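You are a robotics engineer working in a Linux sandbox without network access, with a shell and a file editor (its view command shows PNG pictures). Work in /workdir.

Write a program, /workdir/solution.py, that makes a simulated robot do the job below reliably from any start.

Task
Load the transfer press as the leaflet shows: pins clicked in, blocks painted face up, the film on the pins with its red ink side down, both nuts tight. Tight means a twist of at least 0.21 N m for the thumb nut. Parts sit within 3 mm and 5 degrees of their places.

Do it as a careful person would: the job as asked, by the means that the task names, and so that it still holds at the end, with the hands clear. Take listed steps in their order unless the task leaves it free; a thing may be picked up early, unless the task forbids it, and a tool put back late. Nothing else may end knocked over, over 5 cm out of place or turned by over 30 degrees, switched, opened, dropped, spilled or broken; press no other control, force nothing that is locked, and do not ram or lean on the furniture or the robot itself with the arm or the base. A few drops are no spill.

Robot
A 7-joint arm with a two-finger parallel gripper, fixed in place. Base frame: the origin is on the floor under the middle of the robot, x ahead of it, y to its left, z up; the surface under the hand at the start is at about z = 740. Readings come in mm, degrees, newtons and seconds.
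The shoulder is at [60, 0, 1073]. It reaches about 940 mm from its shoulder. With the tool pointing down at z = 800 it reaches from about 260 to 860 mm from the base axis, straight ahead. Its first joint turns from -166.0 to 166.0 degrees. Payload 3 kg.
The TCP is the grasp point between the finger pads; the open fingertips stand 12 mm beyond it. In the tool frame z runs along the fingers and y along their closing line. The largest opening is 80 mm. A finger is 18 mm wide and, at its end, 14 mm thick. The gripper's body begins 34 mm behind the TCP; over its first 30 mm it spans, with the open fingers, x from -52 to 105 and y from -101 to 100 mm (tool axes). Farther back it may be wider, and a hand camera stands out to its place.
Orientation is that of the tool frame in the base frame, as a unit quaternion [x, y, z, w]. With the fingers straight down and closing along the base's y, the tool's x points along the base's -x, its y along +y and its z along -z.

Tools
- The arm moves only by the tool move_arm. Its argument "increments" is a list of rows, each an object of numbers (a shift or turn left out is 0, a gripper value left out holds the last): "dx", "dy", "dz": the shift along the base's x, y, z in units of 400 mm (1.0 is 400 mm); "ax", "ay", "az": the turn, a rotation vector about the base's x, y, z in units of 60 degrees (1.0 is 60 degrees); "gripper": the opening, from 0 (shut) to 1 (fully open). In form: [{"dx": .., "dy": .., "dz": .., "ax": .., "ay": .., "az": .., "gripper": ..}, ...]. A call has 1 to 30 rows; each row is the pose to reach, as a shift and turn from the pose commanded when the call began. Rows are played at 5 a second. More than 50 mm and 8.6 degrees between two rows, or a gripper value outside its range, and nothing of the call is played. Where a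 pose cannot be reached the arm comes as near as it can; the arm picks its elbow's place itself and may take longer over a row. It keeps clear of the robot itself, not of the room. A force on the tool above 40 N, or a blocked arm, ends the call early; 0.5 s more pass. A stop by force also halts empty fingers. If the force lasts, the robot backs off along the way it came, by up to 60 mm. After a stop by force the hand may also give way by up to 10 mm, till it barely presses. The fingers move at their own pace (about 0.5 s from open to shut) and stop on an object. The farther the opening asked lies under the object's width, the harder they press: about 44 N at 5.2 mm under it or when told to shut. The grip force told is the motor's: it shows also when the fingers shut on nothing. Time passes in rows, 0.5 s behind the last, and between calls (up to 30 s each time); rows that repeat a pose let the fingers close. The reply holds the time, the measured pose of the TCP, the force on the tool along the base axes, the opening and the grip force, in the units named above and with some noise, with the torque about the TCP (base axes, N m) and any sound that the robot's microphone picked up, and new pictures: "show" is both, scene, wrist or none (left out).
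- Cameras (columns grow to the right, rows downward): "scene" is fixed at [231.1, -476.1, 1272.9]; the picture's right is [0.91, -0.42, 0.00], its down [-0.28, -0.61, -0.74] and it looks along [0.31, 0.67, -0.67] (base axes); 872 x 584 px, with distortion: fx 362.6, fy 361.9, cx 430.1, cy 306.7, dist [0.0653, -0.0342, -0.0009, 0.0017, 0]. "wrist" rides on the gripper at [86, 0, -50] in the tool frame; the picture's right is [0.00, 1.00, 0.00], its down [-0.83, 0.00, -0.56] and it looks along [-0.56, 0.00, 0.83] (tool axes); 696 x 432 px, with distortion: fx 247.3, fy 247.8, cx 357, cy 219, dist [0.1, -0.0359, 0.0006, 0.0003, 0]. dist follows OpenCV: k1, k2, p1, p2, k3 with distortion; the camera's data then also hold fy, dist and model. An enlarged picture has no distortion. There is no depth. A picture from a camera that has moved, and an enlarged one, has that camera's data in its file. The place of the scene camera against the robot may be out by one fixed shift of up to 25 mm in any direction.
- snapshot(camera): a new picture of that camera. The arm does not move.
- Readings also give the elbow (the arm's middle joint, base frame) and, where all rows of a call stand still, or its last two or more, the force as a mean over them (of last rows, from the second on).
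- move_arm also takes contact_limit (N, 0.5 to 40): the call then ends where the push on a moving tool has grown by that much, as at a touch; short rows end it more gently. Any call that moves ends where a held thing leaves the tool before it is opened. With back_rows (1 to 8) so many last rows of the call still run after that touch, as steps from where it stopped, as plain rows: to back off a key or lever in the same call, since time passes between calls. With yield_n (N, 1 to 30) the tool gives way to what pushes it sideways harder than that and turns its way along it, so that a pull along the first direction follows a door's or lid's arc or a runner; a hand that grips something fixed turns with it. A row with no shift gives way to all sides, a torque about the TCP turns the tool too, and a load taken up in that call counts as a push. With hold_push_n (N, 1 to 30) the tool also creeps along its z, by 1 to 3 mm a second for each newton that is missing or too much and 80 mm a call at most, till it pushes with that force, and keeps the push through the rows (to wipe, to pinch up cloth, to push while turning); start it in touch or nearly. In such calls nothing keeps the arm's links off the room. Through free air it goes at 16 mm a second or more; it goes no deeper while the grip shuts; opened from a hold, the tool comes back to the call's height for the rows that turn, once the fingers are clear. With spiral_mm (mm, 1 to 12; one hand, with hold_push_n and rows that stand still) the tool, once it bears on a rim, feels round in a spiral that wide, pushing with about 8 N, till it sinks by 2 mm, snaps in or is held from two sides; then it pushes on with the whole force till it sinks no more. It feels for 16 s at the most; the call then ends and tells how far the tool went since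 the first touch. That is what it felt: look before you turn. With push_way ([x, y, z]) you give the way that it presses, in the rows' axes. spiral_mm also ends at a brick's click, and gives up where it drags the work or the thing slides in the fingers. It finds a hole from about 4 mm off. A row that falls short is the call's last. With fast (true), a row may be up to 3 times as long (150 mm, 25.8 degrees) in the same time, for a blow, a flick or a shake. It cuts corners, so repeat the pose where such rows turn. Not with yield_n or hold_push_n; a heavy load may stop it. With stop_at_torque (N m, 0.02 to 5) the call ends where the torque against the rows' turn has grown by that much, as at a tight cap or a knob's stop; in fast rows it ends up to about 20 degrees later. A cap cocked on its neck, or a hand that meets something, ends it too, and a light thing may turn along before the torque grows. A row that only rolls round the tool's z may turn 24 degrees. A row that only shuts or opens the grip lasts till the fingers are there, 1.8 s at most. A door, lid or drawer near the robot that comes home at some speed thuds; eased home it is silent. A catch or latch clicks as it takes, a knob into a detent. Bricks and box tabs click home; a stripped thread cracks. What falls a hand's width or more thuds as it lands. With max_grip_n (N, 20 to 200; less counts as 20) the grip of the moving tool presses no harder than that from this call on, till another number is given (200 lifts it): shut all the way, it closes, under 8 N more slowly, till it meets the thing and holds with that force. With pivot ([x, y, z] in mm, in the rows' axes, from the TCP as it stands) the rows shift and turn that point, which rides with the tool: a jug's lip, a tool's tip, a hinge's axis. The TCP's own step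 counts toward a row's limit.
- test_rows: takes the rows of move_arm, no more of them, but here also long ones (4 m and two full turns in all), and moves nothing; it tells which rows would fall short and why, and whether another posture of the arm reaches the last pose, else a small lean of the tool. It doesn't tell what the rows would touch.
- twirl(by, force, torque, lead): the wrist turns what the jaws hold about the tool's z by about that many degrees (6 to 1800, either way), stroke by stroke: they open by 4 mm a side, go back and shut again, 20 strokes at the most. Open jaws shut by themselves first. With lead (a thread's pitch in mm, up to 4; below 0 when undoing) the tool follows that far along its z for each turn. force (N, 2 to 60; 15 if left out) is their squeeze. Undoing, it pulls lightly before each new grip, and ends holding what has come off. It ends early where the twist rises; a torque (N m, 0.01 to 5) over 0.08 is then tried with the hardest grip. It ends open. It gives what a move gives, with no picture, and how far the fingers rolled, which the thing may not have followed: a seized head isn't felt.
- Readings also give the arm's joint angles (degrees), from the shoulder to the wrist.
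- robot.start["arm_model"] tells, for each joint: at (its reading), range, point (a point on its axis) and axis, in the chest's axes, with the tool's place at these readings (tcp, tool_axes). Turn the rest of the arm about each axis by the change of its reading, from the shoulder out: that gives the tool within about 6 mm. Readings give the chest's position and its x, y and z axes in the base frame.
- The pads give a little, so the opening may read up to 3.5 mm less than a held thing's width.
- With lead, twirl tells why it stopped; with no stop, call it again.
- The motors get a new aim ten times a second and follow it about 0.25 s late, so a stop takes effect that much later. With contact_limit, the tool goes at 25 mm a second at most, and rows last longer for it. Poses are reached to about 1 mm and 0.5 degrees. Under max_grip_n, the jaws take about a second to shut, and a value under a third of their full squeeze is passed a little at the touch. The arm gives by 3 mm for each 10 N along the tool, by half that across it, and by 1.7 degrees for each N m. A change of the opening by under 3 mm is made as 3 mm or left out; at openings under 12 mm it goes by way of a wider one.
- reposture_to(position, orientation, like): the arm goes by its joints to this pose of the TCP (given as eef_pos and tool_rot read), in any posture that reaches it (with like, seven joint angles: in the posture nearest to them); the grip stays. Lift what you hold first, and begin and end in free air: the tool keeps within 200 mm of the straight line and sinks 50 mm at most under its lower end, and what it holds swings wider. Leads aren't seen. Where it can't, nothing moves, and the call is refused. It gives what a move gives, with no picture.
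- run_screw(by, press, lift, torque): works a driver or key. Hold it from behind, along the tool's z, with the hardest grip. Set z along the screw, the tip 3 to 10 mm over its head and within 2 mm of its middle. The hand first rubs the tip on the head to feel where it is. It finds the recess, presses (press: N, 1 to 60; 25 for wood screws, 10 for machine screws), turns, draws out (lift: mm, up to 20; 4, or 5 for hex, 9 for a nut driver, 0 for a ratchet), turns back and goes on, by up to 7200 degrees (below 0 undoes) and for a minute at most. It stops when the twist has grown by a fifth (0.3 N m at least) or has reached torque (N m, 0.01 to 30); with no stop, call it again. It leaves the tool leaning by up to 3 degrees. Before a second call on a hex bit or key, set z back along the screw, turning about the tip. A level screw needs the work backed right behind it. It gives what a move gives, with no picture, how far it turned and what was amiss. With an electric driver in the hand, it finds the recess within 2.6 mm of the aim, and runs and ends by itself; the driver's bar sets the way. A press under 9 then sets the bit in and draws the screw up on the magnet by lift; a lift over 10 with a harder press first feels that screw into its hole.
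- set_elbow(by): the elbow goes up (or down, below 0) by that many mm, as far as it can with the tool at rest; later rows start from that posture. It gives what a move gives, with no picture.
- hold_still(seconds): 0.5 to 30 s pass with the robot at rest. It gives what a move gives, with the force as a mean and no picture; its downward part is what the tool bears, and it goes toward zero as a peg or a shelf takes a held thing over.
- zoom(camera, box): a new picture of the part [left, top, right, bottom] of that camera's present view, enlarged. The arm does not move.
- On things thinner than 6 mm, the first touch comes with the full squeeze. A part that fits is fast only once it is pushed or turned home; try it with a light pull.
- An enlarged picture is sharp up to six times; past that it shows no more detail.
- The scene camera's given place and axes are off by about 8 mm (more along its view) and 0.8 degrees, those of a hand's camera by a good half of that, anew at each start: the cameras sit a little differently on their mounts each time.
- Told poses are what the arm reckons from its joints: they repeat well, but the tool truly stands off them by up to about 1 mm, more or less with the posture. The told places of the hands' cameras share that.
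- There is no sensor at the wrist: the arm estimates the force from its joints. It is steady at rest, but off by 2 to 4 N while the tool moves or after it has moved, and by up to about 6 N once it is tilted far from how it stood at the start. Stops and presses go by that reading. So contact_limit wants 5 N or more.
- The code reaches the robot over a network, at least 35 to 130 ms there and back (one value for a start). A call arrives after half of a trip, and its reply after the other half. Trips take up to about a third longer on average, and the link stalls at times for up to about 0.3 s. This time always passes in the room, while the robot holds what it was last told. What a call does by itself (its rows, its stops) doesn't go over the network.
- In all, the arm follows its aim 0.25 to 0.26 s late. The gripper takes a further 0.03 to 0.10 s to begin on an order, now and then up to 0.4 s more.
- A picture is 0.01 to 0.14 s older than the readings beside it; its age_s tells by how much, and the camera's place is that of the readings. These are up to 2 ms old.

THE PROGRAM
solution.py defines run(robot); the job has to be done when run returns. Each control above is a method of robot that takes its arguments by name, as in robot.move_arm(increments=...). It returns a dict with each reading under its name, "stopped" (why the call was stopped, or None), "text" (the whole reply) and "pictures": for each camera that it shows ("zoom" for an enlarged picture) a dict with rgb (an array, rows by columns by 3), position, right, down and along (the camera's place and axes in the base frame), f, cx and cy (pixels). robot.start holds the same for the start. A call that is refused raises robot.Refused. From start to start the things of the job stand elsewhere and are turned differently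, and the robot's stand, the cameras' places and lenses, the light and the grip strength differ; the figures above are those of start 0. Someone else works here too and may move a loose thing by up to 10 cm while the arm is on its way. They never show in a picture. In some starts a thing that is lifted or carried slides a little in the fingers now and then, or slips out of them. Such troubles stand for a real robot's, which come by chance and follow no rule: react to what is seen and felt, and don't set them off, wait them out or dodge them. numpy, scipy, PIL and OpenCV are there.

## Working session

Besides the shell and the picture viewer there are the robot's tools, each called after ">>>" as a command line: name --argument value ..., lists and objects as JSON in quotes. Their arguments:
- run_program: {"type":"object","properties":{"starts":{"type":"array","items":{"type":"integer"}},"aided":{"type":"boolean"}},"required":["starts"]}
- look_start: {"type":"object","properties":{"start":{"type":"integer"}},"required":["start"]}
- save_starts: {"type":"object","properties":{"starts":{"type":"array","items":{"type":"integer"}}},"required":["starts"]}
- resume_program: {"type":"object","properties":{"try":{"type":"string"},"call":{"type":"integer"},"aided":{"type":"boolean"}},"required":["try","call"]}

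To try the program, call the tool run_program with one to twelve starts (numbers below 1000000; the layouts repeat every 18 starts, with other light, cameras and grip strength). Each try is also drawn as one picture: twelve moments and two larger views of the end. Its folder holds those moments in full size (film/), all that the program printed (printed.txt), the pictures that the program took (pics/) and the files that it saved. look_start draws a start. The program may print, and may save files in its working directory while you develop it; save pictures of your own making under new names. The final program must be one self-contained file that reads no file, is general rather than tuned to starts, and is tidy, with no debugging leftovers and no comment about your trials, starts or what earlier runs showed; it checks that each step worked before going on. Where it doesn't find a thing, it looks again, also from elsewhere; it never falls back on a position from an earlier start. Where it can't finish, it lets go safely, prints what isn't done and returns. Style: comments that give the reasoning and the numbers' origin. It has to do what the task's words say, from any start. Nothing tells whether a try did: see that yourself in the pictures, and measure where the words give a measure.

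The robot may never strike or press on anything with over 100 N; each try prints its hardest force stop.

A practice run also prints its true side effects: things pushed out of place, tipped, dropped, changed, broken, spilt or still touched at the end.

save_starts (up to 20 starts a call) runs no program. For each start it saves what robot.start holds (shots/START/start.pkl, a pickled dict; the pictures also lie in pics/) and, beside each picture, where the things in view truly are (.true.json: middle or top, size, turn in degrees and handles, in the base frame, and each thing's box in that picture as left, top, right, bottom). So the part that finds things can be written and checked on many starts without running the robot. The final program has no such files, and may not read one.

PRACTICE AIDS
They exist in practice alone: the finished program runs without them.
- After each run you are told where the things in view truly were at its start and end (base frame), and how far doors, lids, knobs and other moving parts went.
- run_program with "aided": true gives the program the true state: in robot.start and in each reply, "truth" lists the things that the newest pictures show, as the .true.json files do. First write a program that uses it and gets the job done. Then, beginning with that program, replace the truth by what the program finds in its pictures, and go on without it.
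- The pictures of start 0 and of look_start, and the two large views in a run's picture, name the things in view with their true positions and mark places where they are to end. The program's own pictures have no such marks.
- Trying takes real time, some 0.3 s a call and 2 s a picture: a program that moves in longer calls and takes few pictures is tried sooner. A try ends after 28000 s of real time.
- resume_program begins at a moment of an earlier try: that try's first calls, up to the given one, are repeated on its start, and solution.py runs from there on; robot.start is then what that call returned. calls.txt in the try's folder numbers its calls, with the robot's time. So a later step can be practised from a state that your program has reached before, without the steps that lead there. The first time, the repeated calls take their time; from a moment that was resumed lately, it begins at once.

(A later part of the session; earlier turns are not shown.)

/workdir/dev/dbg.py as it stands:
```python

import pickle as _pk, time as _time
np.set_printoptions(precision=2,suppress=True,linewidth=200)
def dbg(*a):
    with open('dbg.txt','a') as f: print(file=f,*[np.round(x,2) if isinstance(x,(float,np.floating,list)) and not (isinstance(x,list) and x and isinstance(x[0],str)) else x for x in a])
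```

```bash
cd /workdir; grep -E " by |Error|nut 0" runs/062*/dbg.txt
```

```text
nut 0.94 [-120.01  -11.36   95.54]
first nut by 3 first 0.23 loaded 0.00 free 0.05 diff -0.05 w 31.6 31.5 g 26
first nut by 3 first 0.11 loaded -0.03 free 0.04 diff -0.08 w 31.6 31.5 g 26
first nut by 5 first 0.12 loaded -0.11 free -0.04 diff -0.07 w 31.6 31.4 g 26
first nut by 5 first 0.25 loaded 0.02 free 0.11 diff -0.09 w 31.6 31.4 g 26
first nut by 7 first 0.21 loaded 0.05 free 0.11 diff -0.07 w 31.6 31.2 g 26
first nut by 7 first -0.12 loaded -0.18 free -0.06 diff -0.12 w 31.6 31.2 g 26
first nut by 9 first 0.14 loaded -0.06 free 0.06 diff -0.12 w 31.6 31.0 g 26
first nut by 9 first 0.02 loaded -0.04 free 0.10 diff -0.14 w 31.5 30.9 g 26
first nut by 12 first 0.29 loaded 0.11 free 0.14 diff -0.03 w 31.5 30.7 g 26
first nut by 12 first 0.29 loaded 0.06 free 0.08 diff -0.02 w 31.5 30.7 g 26
first nut by 16 first 0.31 loaded 0.20 free 0.02 diff 0.19 w 31.6 30.9 g 26
first nut by 16 first 0.45 loaded 0.36 free 0.17 diff 0.19 w 31.5 30.9 g 26
nut 0.93 [118.12 -15.77  95.69]
second nut by 3 first 0.49 loaded 0.24 free 0.07 diff 0.18 w 30.7 30.7 g 26
second nut by 3 first 0.38 loaded 0.23 free 0.11 diff 0.12 w 30.7 30.7 g 26
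second nut by 5 first 0.60 loaded 0.36 free 0.12 diff 0.24 w 30.8 30.8 g 26
second nut by 5 first 0.49 loaded 0.26 free 0.10 diff 0.16 w 30.8 30.8 g 26
second nut by 7 first 0.28 loaded 0.16 free -0.06 diff 0.22 w 30.8 31.1 g 26
second nut by 7 first 0.48 loaded 0.26 free 0.09 diff 0.17 w 30.8 31.1 g 27
second nut by 9 first 0.51 loaded 0.26 free 0.12 diff 0.14 w 30.7 31.2 g 26
second nut by 9 first 0.45 loaded 0.22 free 0.10 diff 0.12 w 30.7 31.2 g 26
second nut by 12 first 0.47 loaded 0.25 free 0.19 diff 0.06 w 30.8 31.4 g 26
second nut by 12 first 0.33 loaded 0.16 free 0.03 diff 0.13 w 30.8 31.4 g 26
second nut by 16 first 0.39 loaded 0.25 free 0.22 diff 0.03 w 30.7 31.6 g 26
second nut by 16 first 0.12 loaded -0.04 free -0.01 diff -0.02 w 30.8 31.6 g 26
```

```bash
cd /workdir && wc -l src/*.py && cat dev/final.sh && ls runs | tail -20
```

```text
    12 src/00_head.py
   216 src/10_geometry.py
   273 src/20_vision.py
    96 src/30_models.py
   191 src/40_arm.py
    67 src/50_bench.py
   245 src/55_parts.py
   237 src/60_cell.py
   298 src/65_finder.py
   125 src/70_grips.py
   374 src/80_handling.py
   417 src/90_job.py
  2551 total
#!/bin/bash
cd /workdir; cat src/*.py | grep -vE '^\s+(dbg|keep|show)\(' > ${1:-solution.py}; python3 -m py_compile ${1:-solution.py}; rm -rf __pycache__
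grep -nE '\b(dbg|show|keep|rel|sname)\(' ${1:-solution.py}; python3 -m pyflakes ${1:-solution.py} 2>&1 | head; wc -l ${1:-solution.py}
057_start111
057_start112
057_start113
057_start114
058_start115
058_start116
058_start117
058_start118
058_start119
058_start120
058_start121
058_start122
058_start123
058_start124
058_start125
058_start126
059_start115
060_start123
061_start117
062_start126
```

```bash
cd /workdir && grep -n "def " src/*nut*.py src/90_job.py 2>/dev/null | head -80; ls src
```

```text
src/90_job.py:26:    def __init__(self, robot):
src/90_job.py:30:    def seat(self, name):
src/90_job.py:33:    def goals(self, name):
src/90_job.py:38:    def fit_in(self, plan, height, marks, home):
src/90_job.py:49:    def sinks(self, tool):
src/90_job.py:63:    def enters(self, tool):
src/90_job.py:79:    def press_pin(self, name):
src/90_job.py:103:    def load_pin(self, name):
src/90_job.py:121:    def load_block(self, name):
src/90_job.py:125:    def load_film(self, name):
src/90_job.py:133:    def lay_film(self):
src/90_job.py:149:    def film_on_press(self):
src/90_job.py:161:    def centre_film(self):
src/90_job.py:176:    def load_platen(self, name):
src/90_job.py:194:    def stud_marks(self, name):
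src/90_job.py:197:    def load_collar(self, name):
src/90_job.py:201:    def load_nut(self, name):
src/90_job.py:212:    def room_to_turn(self, tool, nut, obstacles):
src/90_job.py:222:    def stance(self, name):
src/90_job.py:240:    def approach_nut(self, name):
src/90_job.py:251:    def see_nut(self, name):
src/90_job.py:264:    def take_nut(self, name, grip, force):
src/90_job.py:272:    def run_down(self, name):
src/90_job.py:295:    def tighten(self, name):
src/90_job.py:328:    def verify(self, name):
src/90_job.py:344:    def is_home(self, name):
src/90_job.py:355:    def load(self, name):
src/90_job.py:362:    def recover(self):
src/90_job.py:375:    def persist(self, step, name):
src/90_job.py:391:    def withdraw(self):
src/90_job.py:398:def run(robot):
00_head.py
10_geometry.py
20_vision.py
30_models.py
40_arm.py
50_bench.py
55_parts.py
60_cell.py
65_finder.py
70_grips.py
80_handling.py
90_job.py
```

```bash
cd /workdir && cat src/90_job.py
```

```text
# ---------------------------------------------------------------------------------------------
# The steps of the leaflet.
# ---------------------------------------------------------------------------------------------

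BLOCK_TOP = BED + 18                         # the pins' shoulders end at the same height
FILM_TOP = BLOCK_TOP + 2
PLATEN_TOP = FILM_TOP + 17.5
COLLAR_TOP = PLATEN_TOP + 10
NUT_FIRST = STUD_TOP + 4.7                   # a nut's middle where its thread meets the stud's
NUT_LAST = COLLAR_TOP + 8.2                  # and where it meets the collar
PITCH = 1.25
TIGHT = 0.21                                 # N m
FIRM = 0.38                                  # over TIGHT by three times the error of a measured twist
NUTS = ("first nut", "second nut")
# Where each part's origin belongs in the press frame; the first of a pair goes to the left.
SEATS = {"first pin": (*PIN_HOLES[0], BED + 9), "second pin": (*PIN_HOLES[1], BED + 9),
         **{name: (x, POCKET_Y, BED + 9) for name, x in POCKET_X.items()},
         "film": (0, PIN_HOLES[0][1] - FILM_HOLE_Y, FILM_TOP - 1), "platen": (0, POCKET_Y, FILM_TOP + 21),
         "first collar": (*STUDS[0], PLATEN_TOP + 5), "second collar": (*STUDS[1], PLATEN_TOP + 5),
         "first nut": (*STUDS[0], NUT_FIRST), "second nut": (*STUDS[1], NUT_FIRST)}


class Loader(Handler):
    def __init__(self, robot):
        super().__init__(robot)
        self.twists = dict.fromkeys(NUTS, 0.0)       # the most that each nut has been measured to bear

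    def seat(self, name):
        return self.press @ shift(*SEATS[name])

    def goals(self, name):
        """The poses in which a part fits its seat: round ones at any turn, collars either way up."""
        step, flips = 6 if PARTS[name] in SMALL else 180, (0, 180) if PARTS[name] is COLLAR else (0,)
        return [(0, self.seat(name) @ turn(Z, yaw) @ turn(Y, flip)) for yaw in range(0, 360, step) for flip in flips]

    def fit_in(self, plan, height, marks, home):
        """Lower the held part into its seat from `height`, till home(tool) says that it is in."""
        for _ in range(3):
            tool = self.bring_over(plan, height, [marks])
            if home(tool):
                return plan.goal
            self.arm.relieve()
            self.arm.go([shift(z=tool[2, 3] + height - self.arm.tool[2, 3]) @ self.arm.tool], mm=5)
        self.shunned.append(plan.grip.tool)
        raise Trouble(f"the {self.held.name} does not go into its place")

    def sinks(self, tool):
        """Lower a part that fits loosely; where it catches on an edge, feel round for the way in."""
        arm = self.arm
        left = self.lower(tool, 3, 6, 1.5)
        dbg("left", left)
        # A part that catches stands 3.7 mm or more too high.
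        if left > 2.5:
            arm.push(9, spiral_mm=3)
            show(self, "spiral")
            arm.relieve()
            left = self.lower(shift(z=tool[2, 3] - arm.tool[2, 3]) @ arm.tool, 3, 6, 1.5)
            dbg("left", left)
        return left < 2.5

    def enters(self, tool):
        """Push a pin into its hole, as hard as the pads' friction allows. Its catch bears 3 to 8 mm
        above the seat; 10 mm up, it stands on the rim."""
        arm, seat, snaps = self.arm, tool @ self.held.hold, self.arm.snaps
        left = self.lower(tool, 2, 6, 1)
        dbg("left", left)
        arm.push(min(16, 0.6 * arm.squeeze), **(dict(spiral_mm=3) if left > 9 else {}))
        show(self, "push"); dbg("left", arm.tool[2, 3] - tool[2, 3])
        self.feel()
        if arm.snaps > snaps:
            return True
        # It may have slid in the fingers instead of going in.
        self.see_held()
        dbg("stands", (arm.tool @ self.held.hold - seat)[2, 3])
        return (arm.tool @ self.held.hold - seat)[2, 3] < 6

    def press_pin(self, name):
        """Click in a pin that stands on its catch, with the shut fingertips on its tip."""
        arm, others, snaps = self.arm, self.obstacles(without=[name]), self.arm.snaps
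        tools = (self.seat(name) @ shift(z=19) @ hand_down(yaw, lean) @ shift(z=-TIP)
                 for lean in LEANS[:5] for yaw in range(0, 360, 15))
        tool = min(tools, key=lambda tool: self.strain(tool, 0, others) + tilt(tool @ DOWN))
        dbg("press pin", rel(self, tool))
        self.travel(shift(z=25) @ tool, 0)
        arm.settle(shift(z=14) @ tool)
        self.lower(tool, 0, 6, 1)
        dbg("left", self.arm.tool[2, 3] - tool[2, 3])
        # Under load the arm gives sideways and tilts the pin till it binds, so the fingertips circle on it.
        for force, radius in ((18, 0), (20, 1), (24, 2), (28, 3), (30, 3)):
            if arm.snaps == snaps:
                level = shift(z=arm.tool[2, 3] - tool[2, 3]) @ tool
                circle = [shift(*radius * turn(Z, a)[:3, 0]) @ level for a in range(0, 360, 45)]
                arm.follow(circle + [level], hold_push_n=force, push_way=[0, 0, -1])
                show(self, "press")
                dbg("left", arm.tool[2, 3] - tool[2, 3])
        arm.relieve()
        arm.go([shift(z=25) @ tool], mm=8)
        if arm.snaps == snaps:
            raise Trouble(f"the {name} does not click in")

    def load_pin(self, name):
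        hole = SEATS[name][:2]
        plan = self.fetch(name, lambda: self.goals(name))
        # The hole is close to the gap behind the press, so the pin is turned upright over a pocket and comes in low.
        tool = shift(z=24) @ plan.goal @ inv(self.held.hold)
        for x in (hole[0], hole[0] / 2, 0):
            way = [shift(*self.press[:3, :2] @ (x - hole[0], POCKET_Y - hole[1])) @ tool, tool]
            if (self.clearance(way, self.body(self.arm.width), self.obstacles()) > 4
                    and self.posture(way[0], self.obstacles()) is not None):
                dbg("via", x)
                self.travel(way[0])
                self.arm.go(way[1:], mm=15)
                break
        snaps = self.arm.snaps
        self.let_go(self.fit_in(plan, 16, patch(self.press @ shift(*hole, BED), 26), self.enters))
        if self.arm.snaps == snaps:
            self.press_pin(name)

    def load_block(self, name):
        plan = self.fetch(name, lambda: self.goals(name))
        self.let_go(self.fit_in(plan, 20, patch(plan.goal, 36, 48, -4), self.sinks))

    def load_film(self, name):
        for other, (shape, at) in list(self.things.items()):
            if shape in SMALL and shape.solids.moved(at).gaps(UNDER_TAB.moved(self.press)).min() < 0:
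                self.put_down(self.fetch(other, lambda: self.parks(other)))
        if name in self.things and distance(self.things[name][1], self.seat("film")) > 45 or not self.film_on_press():
            self.lay_film()
        self.centre_film()

    def lay_film(self):
        """The hand cannot lie level this low. So it hooks the raised film over the pins' tips and
        opens, and the film swings down on the lower finger."""
        arm, hinge = self.arm, shift(0, PIN_HOLES[0][1], BLOCK_TOP + 8)
        plan = self.fetch("film", lambda: [(angle, self.press @ hinge @ turn(X, -angle) @ shift(y=-FILM_HOLE_Y))
                                           for angle in (18, 24, 30, 36)])
        dbg("film plan", rel(self, plan.goal), rel(self, plan.goal @ inv(plan.grip.hold)))
        tool = self.bring_over(plan, 25)
        arm.settle(shift(z=8) @ tool)
        self.lower(tool, 0, 6, 1)
        dbg("left", self.arm.tool[2, 3] - tool[2, 3])
        self.held, self.things["film"] = None, (FILM, self.seat("film"))
        for opening in (14, 24, 36, 48, 60, 70, 80):
            arm.grip(opening)
        arm.go([arm.tool @ shift(z=-40)], mm=5)

    def film_on_press(self):
        """Whether the film lies about in its place, flat or with its back on the pins' tips; if so, its pose is noted."""
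        view = self.review()
        guesses = [self.seat("film") @ about((0, -30, 0), turn(X, tip)) @ turn(Z, yaw)
                   for tip in (0, 6) for yaw in range(-25, 26, 2)]
        rough = [at for _, at in search([view], FILM, guesses, 35, 1.0, 4)]
        seen, score = best_fit([view], FILM, rough, (3, 3, 2, 2, 2, 2), 3, self.obstacles(without=["film"]))
        dbg("film on press", score, untwist(inv(self.seat("film")) @ seen)); keep(view, [(FILM, seen)])
        if score > LIKELY:
            self.things["film"] = (FILM, green_up([view], seen))
        return score > LIKELY and tilt(self.things["film"][1]) < 15

    def centre_film(self):
        """Slide the film under two fingertips till it is down on both pins and midway in its play."""
        for strokes in range(5):
            if not self.film_on_press():
                break
            off = inv(self.seat("film")) @ self.things["film"][1]
            # Where it rests on a pin's tip, it is tilted by 5 degrees and its middle is 3 mm up.
            if tilt(off) < 2 and off[2, 3] < 2 and np.linalg.norm(off[:2, 3]) < (2 if strokes else 1.2):
                return
            # The fingertips end over the outer blocks, well in front of the pins.
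            end = self.seat("film") @ shift(0, -20, 1 + 1.4) @ hand_down(90, 10) @ shift(z=-TIP)
            flat = self.seat("film") @ shift(*off[:2, 3]) @ turn(Z, heading(off[:3, 0]))
            self.stroke(flat @ inv(self.seat("film")) @ end, end, 80)
        raise Trouble("the film does not come to lie on the pins")

    def load_platen(self, name):
        # A fall may have knocked the film off its pins, so the platen waits on the bench while that is seen to.
        if name in self.hints:
            self.examine(name)
            if distance(self.things[name][1], self.seat(name)) > 5:
                if self.things[name][1][2, 3] > self.origins.get(name, self.things[name][1])[2, 3] + 4:
                    self.put_down(self.fetch(name, lambda: [(0, self.origins[name])]))
                self.load_film("film")
        plan = self.fetch(name, lambda: self.goals(name))
        # It is turned beside the press and comes in lengthwise: falling on the film's tab, it would catapult the film.
        side = np.sign(apply(inv(self.press), self.arm.tool[:3, 3])[0])
        beside = shift(*self.press[:3, 0] * side * 290 - 30 * Z) @ plan.goal @ inv(self.held.hold)
        if (distance(self.taken.goal, plan.goal) > 150 and self.strain(beside, self.arm.width, self.obstacles()) < np.inf
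                and self.clearance([beside], self.body(self.arm.width), self.obstacles()) > 4):
            dbg("beside", rel(self, beside))
            self.travel(beside)
        self.let_go(self.fit_in(plan, STUD_TOP - FILM_TOP + 8, patch(plan.goal, 131, 16, 10), self.sinks))

    def stud_marks(self, name):
        return patch(self.press @ shift(*SEATS[name][:2], STUD_TOP - 8), 26)

    def load_collar(self, name):
        plan = self.fetch(name, lambda: self.goals(name))
        self.let_go(self.fit_in(plan, STUD_TOP - PLATEN_TOP + 8, self.stud_marks(name), self.sinks))

    def load_nut(self, name):
        """Set a nut on its stud, boss down, and give it a first turn so that the thread holds it."""
        plan = self.fetch(name, lambda: self.goals(name))
        nut = self.fit_in(plan, 12, self.stud_marks(name), self.sinks)
        nut = shift(*(self.arm.tool @ self.held.hold)[:3, 3] - nut[:3, 3]) @ nut
        by = min(120, self.room_to_turn(self.arm.tool, nut, self.obstacles()))
        if by:
            self.arm.spin(by, nut[:3, 3])
            show(self, "first turn %d" % by)
        self.let_go(nut)

    def room_to_turn(self, tool, nut, obstacles):
        """How many degrees the hand can turn a nut clockwise from a pose."""
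        kinematics = self.arm.kinematics
        # It stops 25 degrees short of the last joint's limit; 240 degrees fill one call.
        most = min(kinematics.range[6, 1] - 25 - kinematics.roll(tool), 240)
        by = 0
        while by + 12 <= most and self.strain(about(nut[:3, 3], turn(Z, -by - 12)) @ tool, 42, obstacles) < np.inf:
            by += 12
        return by

    def stance(self, name):
        """The grip on a nut that allows the longest stroke, and that stroke. At a stud beyond the
        upright hand's reach, the hand leans and makes shorter strokes."""
        nut, others, kinematics = self.things[name][1], self.obstacles(without=[name]), self.arm.kinematics
        best = (None, 0)
        for lean in LEANS[:7]:
            for yaw in range(0, 360, 12):
                # The fingertips end just above the collar.
                grip = next(level_grips(nut, nut[:3, 3], 31.2, [yaw], (0,), nut[2, 3] - 6.6, [lean]))
                if (kinematics.range[6, 0] + 22 < kinematics.roll(grip.tool) < kinematics.range[6, 1] - 25 - best[1]
                        and self.strain(grip.tool, grip.opening, others) < np.inf):
                    best = max(best, (grip, self.room_to_turn(grip.tool, nut, others)), key=lambda b: b[1])
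            if best[1] >= 96:
                break
        if not best[1]:
            raise Trouble(f"the hand cannot turn the {name}")
        return best

    def approach_nut(self, name):
        """Bring the open fingers round a nut. Returns the grip and the longest stroke."""
        self.review()
        grip, stroke = self.stance(name)
        dbg("stance", name, rel(self, grip.tool), stroke)
        self.travel(shift(z=30) @ grip.tool, grip.opening)
        self.see_nut(name)
        grip = grip._replace(tool=self.things[name][1] @ inv(grip.hold))
        self.arm.go([grip.tool], mm=8)
        return grip, stroke

    def see_nut(self, name):
        """Measure a nut on its stud. Returns how far above the collar it is."""
        nut = self.things[name][1]
        view = self.arm.zoom(corners(NUT, nut, 8))
        guesses = [shift(z=z) @ nut for z in (0, -2, 2)] + [at for _, at in search([view], NUT, [nut], 6, 0.5, 1)]
        seen, score = best_fit([view], NUT, guesses, (0.5, 0.5, 2, 0, 0, 0), 1.5)
        dbg("nut", score, rel(self, seen)[:3])
        if score < 0.35:
            keep(view, [(NUT, seen)])
            raise Trouble(f"the {name} is not on its stud")
        self.things[name] = (NUT, seen)
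        return seen[2, 3] - BENCH_Z - NUT_LAST

    def take_nut(self, name, grip, force):
        """Shut on a nut, and return a point on its axis. The hand follows the nut down but not
        sideways, or each small error of the camera would walk the press across the bench."""
        tool = shift(z=(self.things[name][1] @ inv(grip.hold) - grip.tool)[2, 3]) @ grip.tool
        self.arm.settle(tool)
        self.arm.grip(0, max_grip_n=force)
        return (tool @ grip.hold)[:3, 3]

    def run_down(self, name):
        """Run a nut down to just above its collar, with a light grip that slips before it does any
        harm. Tightened while the other is still up, it would lever the platen off the film."""
        arm, (grip, stroke) = self.arm, self.approach_nut(name)
        gap = first = self.see_nut(name)
        turned = 0
        while gap > 1:
            if turned * PITCH / 360 > 1.5 * (first - gap) + 2:
                raise Trouble(f"the {name} does not run down its thread")
            # A picture after each half turn or more.
            due = min((gap - 0.6) / PITCH * 360, stroke * np.ceil(180 / stroke))
            for _ in range(count := int(np.ceil(due / stroke))):
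                axis = self.take_nut(name, grip, 20)
                arm.spin(due / count, axis)
                show(self, "stroke %d" % (due / count))
                arm.grip(grip.opening)
                arm.spin(-due / count, axis)
            before, turned, gap = gap, turned + due, self.see_nut(name)
            # The camera tells heights to about 0.7 mm, so a nut that stays put this low is down.
            if gap < 2 and before - gap < 0.3 * due * PITCH / 360:
                break
        arm.go([shift(z=30) @ arm.tool], mm=8)

    def tighten(self, name):
        """Turn a nut with the hardest grip, step by step, till the twist is FIRM or the pads ride
        over the rim's flutes, which opens them by 1 mm."""
        arm, (grip, stroke) = self.arm, self.approach_nut(name)
        # The reading's zero differs by 0.2 N m with the posture and with the way the hand last turned.
        for by in (-4, 4):
            arm.spin(by, self.things[name][1][:3, 3])
        zero, most, slips, turned = arm.twist(8), 0.0, 0, 0
        while most < FIRM and slips < 8 and turned < 900:
            axis = self.take_nut(name, grip, 200)
            widths = [arm.width]
            while most < FIRM and slips < 8 and len(widths) <= stroke // 8:
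                if arm.spin(8, axis)["ft_torque"][2] - zero > max(most, 0.15):
                    most = max(most, arm.twist(4) - zero)
                slips += arm.width > min(widths) + 0.5
                widths.append(arm.width)
                turned += 8
            dbg("twists", zero, most, slips, turned, arm.squeeze)
            arm.grip(grip.opening)
            arm.spin(-8 * (len(widths) - 1), axis)
        # The flutes pass on 0.01 N m for each newton of grip, which with a weak gripper is barely TIGHT;
        # at speed it is half as much again. Under a 24 N grip, such a stroke cannot drag the press along.
        for _ in range(4):
            axis = self.take_nut(name, grip, 24)
            arm.spin(min(stroke, 69), axis, fast=True)
            show(self, "quick")
            arm.grip(grip.opening)
        gap = self.see_nut(name)
        arm.go([shift(z=30) @ arm.tool], mm=8)
        if most < FIRM and slips < 8 or gap > 2.5:
            raise Trouble(f"the {name} does not come tight on its collar")
        self.twists[name] = max(self.twists[name], most)

    def verify(self, name):
        """See that a part that has been let go sits in its place; if in doubt, from close by."""
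        overall, (shape, at), others = self.review(), self.things[name], self.obstacles(without=[name])
        size = shape.radius + 15
        closer = (self.look(at, (size, size), 100 + 1.2 * size, self.facing + yaw, 15, others) for yaw in (0, 100))
        for view in itertools.chain([overall], closer):
            guesses = [shift(x, y) @ at for x, y in ((0, 0), (2, 0), (-2, 0), (0, 2), (0, -2))]
            seen, score = best_fit([view], shape, guesses, (2, 2, 0.5, 0, 0, 1), 2, others)
            dbg("verify", name, score, (inv(self.press) @ seen - inv(self.press) @ at)[:3, 3], untwist(seen @ inv(at))[5])
            keep(view, [(shape, seen)])
            if score > 0.3 and distance(seen, at) < 3.5:
                self.stations["press"] = overall
                return
        self.placed.remove(name)
        raise Trouble(f"the {name} does not sit in its place")

    def is_home(self, name):
        """Whether an earlier try has left a pin or nut fast in its seat, where it must not be pulled at."""
        if PARTS[name] not in (PIN, NUT) or name in self.things and distance(self.things[name][1], self.seat(name)) > 20:
            return False
        self.examine(name)
        off = inv(self.seat(name)) @ self.things[name][1]
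        if tilt(off) > 10 or np.linalg.norm(off[:2, 3]) > 4 or off[2, 3] > 2:
            return False
        self.things[name] = (PARTS[name], self.seat(name) @ shift(z=off[2, 3]))
        return True

    def load(self, name):
        if not self.is_home(name):
            {PIN: self.load_pin, BLOCK: self.load_block, FILM: self.load_film, PLATEN: self.load_platen,
             COLLAR: self.load_collar, NUT: self.load_nut}[PARTS[name]](name)
        self.placed.add(name)
        self.verify(name)

    def recover(self):
        """After trouble: get clear, and put back what is still in the hand."""
        arm = self.arm
        arm.relieve()
        with contextlib.suppress(Lost):
            self.feel()
        # Shut fingers hold nothing; opened, they might sink over a pin and pull it out.
        if not self.held and 1 < arm.width < 75:
            arm.grip(max(arm.width + 4, 13))
        arm.follow([shift(z=30) @ arm.tool], mm=8, contact_limit=15)
        if self.held:
            self.put_down(self.taken)

    def persist(self, step, name):
        """Do a step. After trouble start it afresh, but not over and over where it ends the same way."""
        troubles = []
        while True:
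            try:
                if troubles:
                    self.recover()
                    self.review()
                return step(name)
            except (Trouble, self.robot.Refused) as trouble:
                print(f"Trouble with the {name}: {trouble}.")
                dbg("TROUBLE", name, str(trouble))
                troubles.append(str(trouble))
                if len(troubles) > 12 or troubles.count(str(trouble)) > (6 if isinstance(trouble, Lost) else 2):
                    raise

    def withdraw(self):
        """Leave the hand empty, well above the press."""
        with contextlib.suppress(Trouble):
            self.recover()
        self.arm.follow([shift(z=max(0, BENCH_Z + 260 - self.arm.tool[2, 3])) @ self.arm.tool], mm=15, contact_limit=20)


def run(robot):
    loader = Loader(robot)
    steps = [(f"load the {name}", loader.load, name) for name in PARTS]
    steps += [(f"run down the {name}", loader.run_down, name) for name in NUTS]
    # Twice in turn, as each nut changes the load on the other.
    steps += [(f"tighten the {name}", loader.tighten, name) for name in NUTS * 2]
    try:
        loader.find_press()
        loader.survey()
        loader.note_press()
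        while steps:
            loader.persist(*steps[0][1:])
            steps.pop(0)
        print("The press is loaded.")
        for name, most in loader.twists.items():
            print(f"The {name} bore a twist of {most:.2f} N m, so it is {'' if most >= TIGHT else 'not surely '}tight.")
    except (Trouble, robot.Refused) as trouble:
        print(f"Stopped: {trouble}. Not done: {', '.join(dict.fromkeys(step[0] for step in steps))}.")
    if loader.press is not None:
        loader.withdraw()
```

```bash
cd /workdir && cat src/40_arm.py src/00_head.py; cat dev/tq.py
```

```text
# ---------------------------------------------------------------------------------------------
# The arm.
# ---------------------------------------------------------------------------------------------

class Trouble(Exception):
    """A step did not go as it should; it may be tried again."""


class Kinematics:
    """The arm's joints, for telling beforehand what it reaches and where its wrist will be."""

    # The robot's own column and the plate that it stands on (base frame).
    BODY = Solids([rod(95, (BENCH_Z, 1130), 60), box((-190, 180), (-130, 225), (690, BENCH_Z))])

    def __init__(self, start):
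        model = start["arm_model"]
        chest = np.array(start["chest position"])
        self.at, self.range = np.array(model["at"]), np.array(model["range"])
        self.points, self.axes = np.array(model["point"]) + chest, unit(model["axis"])
        self.tool = pose(np.array(model["tool_axes"]).T, model["tcp"] + chest)

    def forward(self, joints):
        """The tool's pose, and a point on each joint's axis with that axis."""
        t, points, axes = np.eye(4), np.empty((7, 3)), np.empty((7, 3))
        for i, change in enumerate(np.radians(joints - self.at)):
            points[i], axes[i] = t[:3, :3] @ self.points[i] + t[:3, 3], t[:3, :3] @ self.axes[i]
            rot = cv2.Rodrigues(change * self.axes[i])[0]
            t = t @ pose(rot, self.points[i] - rot @ self.points[i])
        return t @ self.tool, points, axes

    def solve(self, target, joints):
        """Damped least squares from the given joints, 6 degrees inside the limits; or None."""
        low, high = self.range[:, 0] + 6, self.range[:, 1] - 6
        joints = np.clip(joints, low, high)
        for k in range(40):
            tool, points, axes = self.forward(joints)
            # 300 mm weigh as much as one radian.
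            miss = np.r_[(target[:3, 3] - tool[:3, 3]) / 300,
                         Rotation.from_matrix(target[:3, :3] @ tool[:3, :3].T).as_rotvec()]
            if np.abs(miss).max() < 2e-3 and k > 2:
                return joints
            slopes = np.vstack([np.cross(axes, tool[:3, 3] - points).T / 300, axes.T])
            miss *= min(1, 0.5 / np.linalg.norm(miss))
            # The spare freedom keeps the elbow up and the joints off their limits.
            wish = np.clip(low + 20 - joints, 0, None) - np.clip(joints - high + 20, 0, None)
            wish[2] -= 0.5 * joints[2]
            wish = np.radians(wish) * 0.3 * (k < 20)
            for _ in range(2):
                move = wish + slopes.T @ np.linalg.solve(slopes @ slopes.T + 1e-3 * np.eye(6), miss - slopes @ wish)
                stuck = ((joints <= low) & (move < 0)) | ((joints >= high) & (move > 0))
                if not stuck.any():
                    break
                slopes, wish = slopes * ~stuck, wish * ~stuck
            joints = np.clip(joints + np.degrees(move), low, high)
        return None

    def may_reach(self, target):
        """A quick test: the last joint's housing, 210 mm behind the TCP, is within 800 mm."""
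        return np.linalg.norm(target[:3, 3] - 210 * target[:3, 2] - self.points[0]) < 800

    def swivel(self, target):
        return heading(target[:3, 3] - 210 * target[:3, 2] - self.points[0])

    def roll(self, target):
        """About where the last joint stands at a pose; it grows as the hand turns clockwise."""
        roll = self.swivel(target) - heading((swing(target[:3, 2], -Z) @ target)[:3, 0]) + 180
        middle = self.range[6].mean()
        return (roll - middle + 180) % 360 - 180 + middle

    def natural(self, target):
        """Joints for a pose in the plain elbow-up posture; or None."""
        if not self.may_reach(target):
            return None
        joints = self.solve(target, np.array([self.swivel(target), 15, 0, 110, 0, 55, self.roll(target)]))
        return None if joints is None or abs(joints[0] - self.swivel(target)) > 45 else joints

    def links(self, joints):
        """The wrist's housing and the forearm."""
        _, points, axes = self.forward(joints)
        forearm = unit(points[3] - points[4])
        return Solids([(shift(*points[4]) @ swing(Z, axes[5]), (55, 55, 85), True),
                       (shift(*points[4] + 190 * forearm) @ swing(Z, forearm), (75, 75, 150), True)])

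    def ease(self, joints):
        """Degrees from the nearest joint limit."""
        return min((joints - self.range[:, 0]).min(), (self.range[:, 1] - joints).min())


class Arm:
    """Moves and pictures. Rows are laid out from the measured pose, so errors never add up."""

    def __init__(self, robot):
        self.robot = robot
        self.kinematics = Kinematics(robot.start)
        self.correction = np.eye(4)
        self.snaps = 0                       # how often a catch has been heard to take
        self.note(robot.start)

    def note(self, reply):
        self.tool = pose(Rotation.from_quat(reply["tool_rot"]).as_matrix(), reply["eef_pos"])
        self.joints = np.array(reply["joint angles"])
        self.width, self.squeeze, self.force = reply["width"], reply["grasp_force"], np.array(reply["force"])
        self.snaps += any(sound in reply["text"].partition("heard")[2] for sound in ("snap", "click"))
        return reply

    def rows(self, poses, opening=None):
        rows = []
        for t in poses:
            spin = Rotation.from_matrix(t[:3, :3] @ self.tool[:3, :3].T).as_rotvec(degrees=True)
            values = np.r_[(t[:3, 3] - self.tool[:3, 3]) / 400, spin / 60]
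            rows.append(dict(zip(("dx", "dy", "dz", "ax", "ay", "az"), values.tolist())))
            if opening is not None:
                rows[-1]["gripper"] = float(np.clip(opening / 80, 0, 1))
        return rows

    def follow(self, waypoints, mm=40, degrees=7.5, opening=None, **options):
        """Go through the waypoints in rows of at most that size. Returns the last reply."""
        poses = cut([self.tool, *waypoints], mm, degrees)
        while poses:
            # A call holds 30 rows, and its turn has to stay under half a circle.
            count = min(30, int(170 / degrees))
            poses[:1] = cut([self.tool, poses[0]], 48, 8.3)
            part, poses = poses[:count], poses[count:]
            reply = self.note(self.robot.move_arm(increments=self.rows(part, opening), **options))
            if reply["stopped"]:
                break
        return reply

    def go(self, waypoints, **options):
        """A move through free air: any stop, or falling short, is trouble."""
        reply = self.follow(waypoints, **options)
        # Rows count from the commanded pose, which after a push lies deeper than the hand was.
        if not reply["stopped"] and 3 < distance(self.tool, waypoints[-1]) < 20:
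            reply = self.follow(waypoints[-1:], mm=10)
        miss = untwist(inv(self.tool) @ waypoints[-1])
        if reply["stopped"] or np.linalg.norm(miss[:3]) > 5 or np.linalg.norm(miss[3:]) > 3:
            raise Trouble(f"a move ended early ({reply['stopped'] or 'out of reach'})")

    def push(self, force, rows=6, **options):
        """Bear straight down with that force for so many rows."""
        return self.note(self.robot.move_arm(increments=self.rows([self.tool] * rows), hold_push_n=force,
                                             push_way=[0, 0, -1], **options))

    def relieve(self):
        """Stop bearing down, or the hand would jump ahead when the fingers open."""
        for _ in range(3):
            if self.force[2] < 3.5:
                break
            # The arm gives by about 0.4 mm for each newton.
            self.follow([shift(z=0.35 * self.force[2]) @ self.tool] * 2, mm=5)

    def settle(self, target):
        """Come to a pose more exactly than the 1 mm and 0.5 degrees of a single move."""
        for _ in range(4):
            miss = untwist(inv(self.tool) @ target)
            if np.linalg.norm(miss[:3]) < 0.3 and np.linalg.norm(miss[3:]) < 0.15:
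                break
            self.go([target, target], mm=15, degrees=4)

    def spin(self, by, point, fast=False):
        """Turn the hand clockwise, as seen from above, about the plumb line through a point."""
        count = int(np.ceil(abs(by) / (23 if fast else 8)))
        rows = [dict(az=-by * (i + 1) / count / 60) for i in range(count)]
        pivot = [*(point - self.tool[:3, 3])[:2].tolist(), 0]
        return self.note(self.robot.move_arm(increments=rows, pivot=pivot, fast=fast))

    def twist(self, readings):
        """The twist against a clockwise turn, as a mean at rest: one reading scatters by 0.07 N m."""
        return np.mean([self.note(self.robot.hold_still(seconds=0.5))["ft_torque"][2] for _ in range(readings)])

    def grip(self, opening, **options):
        return self.note(self.robot.move_arm(increments=self.rows([self.tool] * 2, opening), **options))

    def view(self, picture):
        tool = View(picture).told @ inv(MOUNT)
        view = View(picture, self.correction, (fingers(self.width + 1) + fingers(self.width - 1)).moved(tool))
        view.tool = tool
        return view

    def snapshot(self):
        return self.view(self.robot.snapshot(camera="wrist")["pictures"]["wrist"])

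    def zoom(self, points):
        """An enlarged picture that takes in the given points, as far as the camera sees them."""
        # A picture is older than the readings, so the arm has to have come to rest.
        self.note(self.robot.hold_still(seconds=0.5))
        lens = View(self.robot.start["pictures"]["wrist"])
        lens.camera = self.tool @ MOUNT @ self.correction
        return self.view(self.robot.zoom(camera="wrist", box=lens.frame_round(points))["pictures"]["zoom"])
"""Load the transfer press as its leaflet shows.

The order is the leaflet's: both pins clicked into their holes, the white, yellow and blue blocks in
their pockets paint up, the film on the pins with its red side down, the platen, the collars, and
the nuts, which are run down and tightened in turn.

The press is found first, and its known shape calibrates the hand's camera. Then the bench is looked
over for the parts. Each one is measured afresh before it is gripped, again in the fingers, and once
more in its place. A step that goes wrong is begun anew; a part that has been moved or has slipped
from the hand is searched for.
"""

def run(robot):
    try:
        c=restore(Loader,robot,STATE); arm=c.arm
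        for name in NUTS:
            grip,stroke=c.approach_nut(name); out=[]
            for by in (3,3,5,5,7,7,9,9,12,12,16,16):
                axis=c.take_nut(name,grip,200); w0=arm.width
                r=arm.spin(by,axis); first=r['ft_torque'][2]; a=arm.twist(10); w1=arm.width; sq=arm.squeeze
                arm.grip(w0+6); b=arm.twist(10); arm.spin(-by,axis)
                dbg(name,'by',by,'first %.2f loaded %.2f free %.2f diff %.2f w %.1f %.1f g %.0f'%(first,a,b,a-b,w0,w1,sq))
            arm.grip(grip.opening); arm.go([shift(z=30)@arm.tool],mm=8)
    except Exception:
        import traceback; dbg(traceback.format_exc())
```

```bash
cd /workdir && cat dev/exp.py dev/aided.py dev/main_full.py dev/build.sh; grep CHECKPOINT runs/058_start126/dbg.txt | tail -8; ls dev
```

```text
def show(c,tag):
    r=LAST_REPLY[0]
    dbg(' ',tag,'t%.0f'%r['clock'],'tcp',apply(inv(c.press),c.arm.tool[:3,3]),'F',r['force'],'w',r['width'],'g',r['grasp_force'],'stop',(r['stopped'] or '')[:60],'|',[l for l in r['text'].split('\n') if l.split(':')[0] not in STD and l!=r['stopped']])
LAST_REPLY=[None]
STD=['clock', 'eef_pos', 'tool_rot', 'force', 'mean force', 'ft_torque', 'width', 'grasp_force', 'joint angles', 'elbow', "joints allow a turn about the tool's z of", 'chest position', 'chest axes','truth']
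def rel(c,at): 
    r=inv(c.press)@at; return np.r_[r[:3,3],heading(r[:3,0]),r[:3,2]]
IMS=[]
def keep(view,items):
    cv2.imwrite('h%02d.jpg'%len(IMS),draw(view,items)[...,::-1]); dbg('   pic',len(IMS)); IMS.append(1)
def draw(view,items,up=1,gamma=.7):
    im=(255*(np.clip(view.image,0,255)/255)**gamma).astype('u1'); im=cv2.resize(im,None,fx=up,fy=up,interpolation=cv2.INTER_CUBIC)
    for it in items:
        shape,at=it[:2]; col=it[2] if len(it)>2 else (255,0,255)
        rows=visible_edges(view,shape,at,it[3] if len(it)>3 else Solids())
        for u,v in view.project(apply(at,rows[:,:3])):
            cv2.circle(im,(int(((u+.5)*up-.5)*16),int(((v+.5)*up-.5)*16)),14,col,-1,cv2.LINE_AA,4)
    return im
SHAPES=dict(PIN=PIN,COLLAR=COLLAR,NUT=NUT,BLOCK=BLOCK,PLATEN=PLATEN,BOARD=BOARD,HOLDER=HOLDER,FILM=FILM)
def sname(S): return [k for k,v in SHAPES.items() if v is S][0]
class Counted:
    def __init__(s,r): s.r=r; s.n=0; s.start=r.start; s.Refused=r.Refused
    def __getattr__(s,k):
        def f(**a):
            s.n+=1; r=getattr(s.r,k)(**a); LAST_REPLY[0]=r
            if r.get('stopped') and 'changed by as much' not in r['stopped']: dbg('STOP call',s.n,k,r['stopped'][:70],'tcp',np.array(r['eef_pos']),'J',np.array(r['joint angles']).round(),'F',r['force'])
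            return r
        return f
def slim(st):
    d=dict(st); d['pictures']={k:dict(w,rgb=w['rgb'].shape) for k,w in st['pictures'].items()}; return d
SAVED={}
def dump_station(v):
    if id(v) not in SAVED:
        SAVED[id(v)]=(v,'station_%d.pkl'%len(SAVED)); d=dict(v.__dict__); d['image']=np.clip(d['image']+.5,0,255).astype('u1'); d['blockers']=list(d['blockers']); d['before']=None; _pk.dump(d,open(SAVED[id(v)][1],'wb'))
    return SAVED[id(v)][1]
def load_station(f):
    v=View.__new__(View); v.__dict__=_pk.load(open(f,'rb')); v.image=v.image.astype('f4'); v.blockers=Solids(v.blockers); return v
def checkpoint(c,tag):
    _pk.dump(dict(start=slim(c.robot.start),press=c.press,bench=c.bench,corr=c.arm.correction,things={k:(sname(S),at) for k,(S,at) in c.things.items() if k!='unseen'},placed=c.placed,scorr=c.scene_correction,hints=c.hints,origins=c.origins,stations={k:dump_station(v) for k,v in c.stations.items()}),open(f'state_{tag}.pkl','wb')); dbg('CHECKPOINT',tag,'call',c.robot.n)
def restore(cls,robot,f):
    d=_pk.load(open(f,'rb'))
    for w in d['start']['pictures'].values(): w['rgb']=np.zeros(w['rgb'],'u1') if isinstance(w['rgb'],tuple) else w['rgb']
    robot=Counted(robot); robot.start=d['start']; c=cls(robot); robot.c=c; c.press=d['press']; c.bench=d.get('bench',c.press); c.arm.correction=d['corr']
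    c.things={k:(SHAPES[S],at) for k,(S,at) in d['things'].items()}
    c.placed=d['placed'] or set(); c.scene_correction=d.get('scorr',np.eye(4)); c.hints=d.get('hints',{}); c.origins=d.get('origins') or {k:at for k,(S,at) in _pk.load(open(globals().get('ORIG',f),'rb'))['things'].items()}
    c.stations={k:load_station(f.rsplit('/',1)[0]+'/'+n) for k,n in d.get('stations',{}).items()}
    c.arm.note(robot.hold_still(seconds=.5)); return c

def true(c,name=None,cam='wrist'):
    r=c.robot.snapshot(camera=cam); o=[]
    for t in r.get('truth',[]):
        if name is None or name in t['name']: o.append((t['name'],apply(inv(c.bench),t['centre']).round(1).tolist(),round((t['yaw']-heading(c.bench[:3,0])+180)%360-180,1)))
    return str(o)
TN={'register pin':PIN,'pressure collar':COLLAR,'thumb nut':NUT,'press platen':PLATEN,'fittings board':BOARD,'film holder':HOLDER,'mounted film':FILM,'white painting block':BLOCK,'yellow painting block':BLOCK,'blue painting block':BLOCK}
def check(c,names=None):
    T=c.robot.start.get('truth',[]); o=[]
    for n in names or c.things:
        S,at=c.things[n]; ts=[t for t in T if TN.get(t['name']) is S and (S is not BLOCK or t['name'].split()[0]==n.split()[0])]
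        if not ts: o.append(n+':?'); continue
        t=min(ts,key=lambda t:np.linalg.norm(at[:3,3]-t['centre'])); e=np.linalg.norm(at[:3,3]-t['centre'])
        o.append('%s:%.1f'%(n.replace('first ','1').replace('second ','2').replace(' block',''),e)+('/%d'%((heading(-at[:3,2])-t['yaw']+180)%360-180) if S is PIN else ''))
    dbg('CHECK',' '.join(o),'missing',str([n for n in PARTS if n not in c.things]))
_run=run; _persist=Loader.persist; _survey=Loader.note_press
def persist(c,step,name):
    _persist(c,step,name); dbg('DONE',step.__name__,name,'real %.0f'%(_time.time()-T0)); checkpoint(c,step.__name__+'_'+name.replace(' ',''))
def survey(c):
    _survey(c)
    if not c.placed: check(c); checkpoint(c,'survey')
Loader.persist=persist; Loader.note_press=survey
def run(robot):
    global T0; T0=_time.time()
    try: _run(Counted(robot))
    except Exception:
        import traceback; dbg(traceback.format_exc()); raise
#!/bin/bash
# build.sh [main.py]: development build with debug output
cd /workdir; cat src/*.py dev/dbg.py $@ > solution.py; python3 -m py_compile solution.py && rm -rf __pycache__
CHECKPOINT load_firstnut call 607
CHECKPOINT load_secondnut call 641
CHECKPOINT run_down_firstnut call 732
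CHECKPOINT run_down_secondnut call 821
CHECKPOINT tighten_firstnut call 965
CHECKPOINT tighten_secondnut call 1094
CHECKPOINT tighten_firstnut call 1180
CHECKPOINT tighten_secondnut call 1251
aided.py
base0.py
build.sh
cache.py
d.py
data.py
dbg.py
dl.sh
drop.py
dt.sh
exp.py
final.sh
fl.py
geofit.py
heldset.pkl
heldset.py
ht.py
layouts.py
load.py
log.sh
main_collect.py
main_exp.py
main_full.py
main_parts.py
main_r.py
mont.py
p.py
par.sh
pk.py
pp.py
presses.pkl
state.py
sum.sh
t.py
things0.pkl
things1.pkl
things10.pkl
things11.pkl
things12.pkl
things13.pkl
things14.pkl
things15.pkl
things16.pkl
things17.pkl
things2.pkl
things3.pkl
things4.pkl
things5.pkl
things6.pkl
things7.pkl
things8.pkl
things9.pkl
top.py
tq.py
why.py
```

```bash
cd /workdir && for r in runs/058_start*; do echo $r $(grep -h "twists" $r/dbg.txt | awk '{printf "[%s %s %s %s %s] ", $(NF-4), $(NF-3), $(NF-2), $(NF-1), $NF}'); done; ls runs/058_start126
```

```text
runs/058_start115
runs/058_start116 [0.04 0.2 0 240 32.8] [0.04 0.46 5 344 33.8] [0.16 0.14 0 240 34.0] [0.16 0.29 8 384 34.5] [0.07 0.27 8 112 34.2] [0.02 0.32 8 120 34.2]
runs/058_start117
runs/058_start118 [0.19 0.16 0 240 37.9] [0.19 0.38 3 352 38.0] [0.03 0.34 4 240 38.1] [0.03 0.52 4 264 36.7] [0.12 0.39 1 56 37.9] [0.01 0.48 2 88 38.6]
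runs/058_start119 [0.02 0.17 0 240 29.0] [0.02 0.17 7 480 29.3] [0.02 0.17 8 488 29.1] [-0.04 0.24 3 240 28.7] [-0.04 0.4 3 264 28.7] [0.09 0.18 8 120 28.9] [-0.04 0.38 8 128 29.0]
runs/058_start120 [-0.08 0.0 0 240 27.3] [-0.08 0.14 8 368 27.2] [-0.12 0.26 2 240 26.7] [-0.12 0.26 8 368 27.6] [-0.15 0.32 8 128 27.2] [-0.09 0.21 8 120 27.0]
runs/058_start121 [-0.02 0.0 0 240 37.6] [-0.02 0.32 6 480 37.2] [-0.02 0.32 8 592 37.9] [-0.04 0.24 0 240 37.9] [-0.04 0.3 4 480 37.9] [-0.04 0.3 8 552 37.8] [0.08 0.23 8 112 37.9] [-0.09 0.36 8 112 37.9]
runs/058_start122 [0.18 0.0 0 240 35.3] [0.18 0.19 4 480 34.5] [0.18 0.19 8 544 34.9] [-0.03 0.3 0 120 35.1] [-0.03 0.3 0 240 34.6] [-0.03 0.51 2 304 35.3] [0.01 0.47 4 80 34.9] [-0.04 0.53 0 16 35.2]
runs/058_start123
runs/058_start124 [-0.17 0.25 0 240 31.1] [-0.17 0.36 8 376 30.5] [-0.08 0.24 2 240 30.5] [-0.08 0.31 8 336 31.2] [-0.07 0.29 8 112 31.1] [-0.12 0.24 8 160 31.0]
runs/058_start125 [-0.01 0.0 0 240 39.1] [-0.01 0.21 8 360 39.1] [-0.03 0.24 1 240 38.6] [-0.03 0.27 8 392 39.1] [-0.04 0.3 8 184 39.3] [-0.05 0.3 8 136 38.8]
runs/058_start126 [0.09 0.13 0 240 26.1] [0.09 0.28 8 352 25.6] [0.27 0.17 4 240 25.7] [0.27 0.17 8 296 26.2] [-0.04 0.42 7 104 26.2] [0.23 0.0 8 104 26.2]
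calls.txt
dbg.txt
film
film.png
h00.jpg
h01.jpg
h02.jpg
h03.jpg
h04.jpg
h05.jpg
h06.jpg
h07.jpg
h08.jpg
h09.jpg
h10.jpg
h11.jpg
h12.jpg
h13.jpg
h14.jpg
h15.jpg
h16.jpg
h17.jpg
h18.jpg
h19.jpg
h20.jpg
h21.jpg
h22.jpg
h23.jpg
h24.jpg
h25.jpg
h26.jpg
h27.jpg
h28.jpg
h29.jpg
h30.jpg
h31.jpg
h32.jpg
h33.jpg
h34.jpg
h35.jpg
h36.jpg
h37.jpg
h38.jpg
h39.jpg
h40.jpg
h41.jpg
h42.jpg
h43.jpg
h44.jpg
h45.jpg
h46.jpg
h47.jpg
h48.jpg
h49.jpg
h50.jpg
h51.jpg
h52.jpg
h53.jpg
h54.jpg
h55.jpg
h56.jpg
h57.jpg
h58.jpg
h59.jpg
h60.jpg
h61.jpg
h62.jpg
h63.jpg
h64.jpg
h65.jpg
h66.jpg
h67.jpg
pics
printed.txt
solution.py
state_load_blueblock.pkl
state_load_film.pkl
state_load_firstcollar.pkl
state_load_firstnut.pkl
state_load_firstpin.pkl
state_load_platen.pkl
state_load_secondcollar.pkl
state_load_secondnut.pkl
state_load_secondpin.pkl
state_load_whiteblock.pkl
state_load_yellowblock.pkl
state_run_down_firstnut.pkl
state_run_down_secondnut.pkl
state_survey.pkl
state_tighten_firstnut.pkl
state_tighten_secondnut.pkl
station_0.pkl
station_1.pkl
station_10.pkl
station_11.pkl
station_12.pkl
station_13.pkl
station_14.pkl
station_15.pkl
station_16.pkl
station_17.pkl
station_18.pkl
station_19.pkl
station_2.pkl
station_20.pkl
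station_21.pkl
station_22.pkl
station_3.pkl
station_4.pkl
station_5.pkl
station_6.pkl
station_7.pkl
station_8.pkl
station_9.pkl
```

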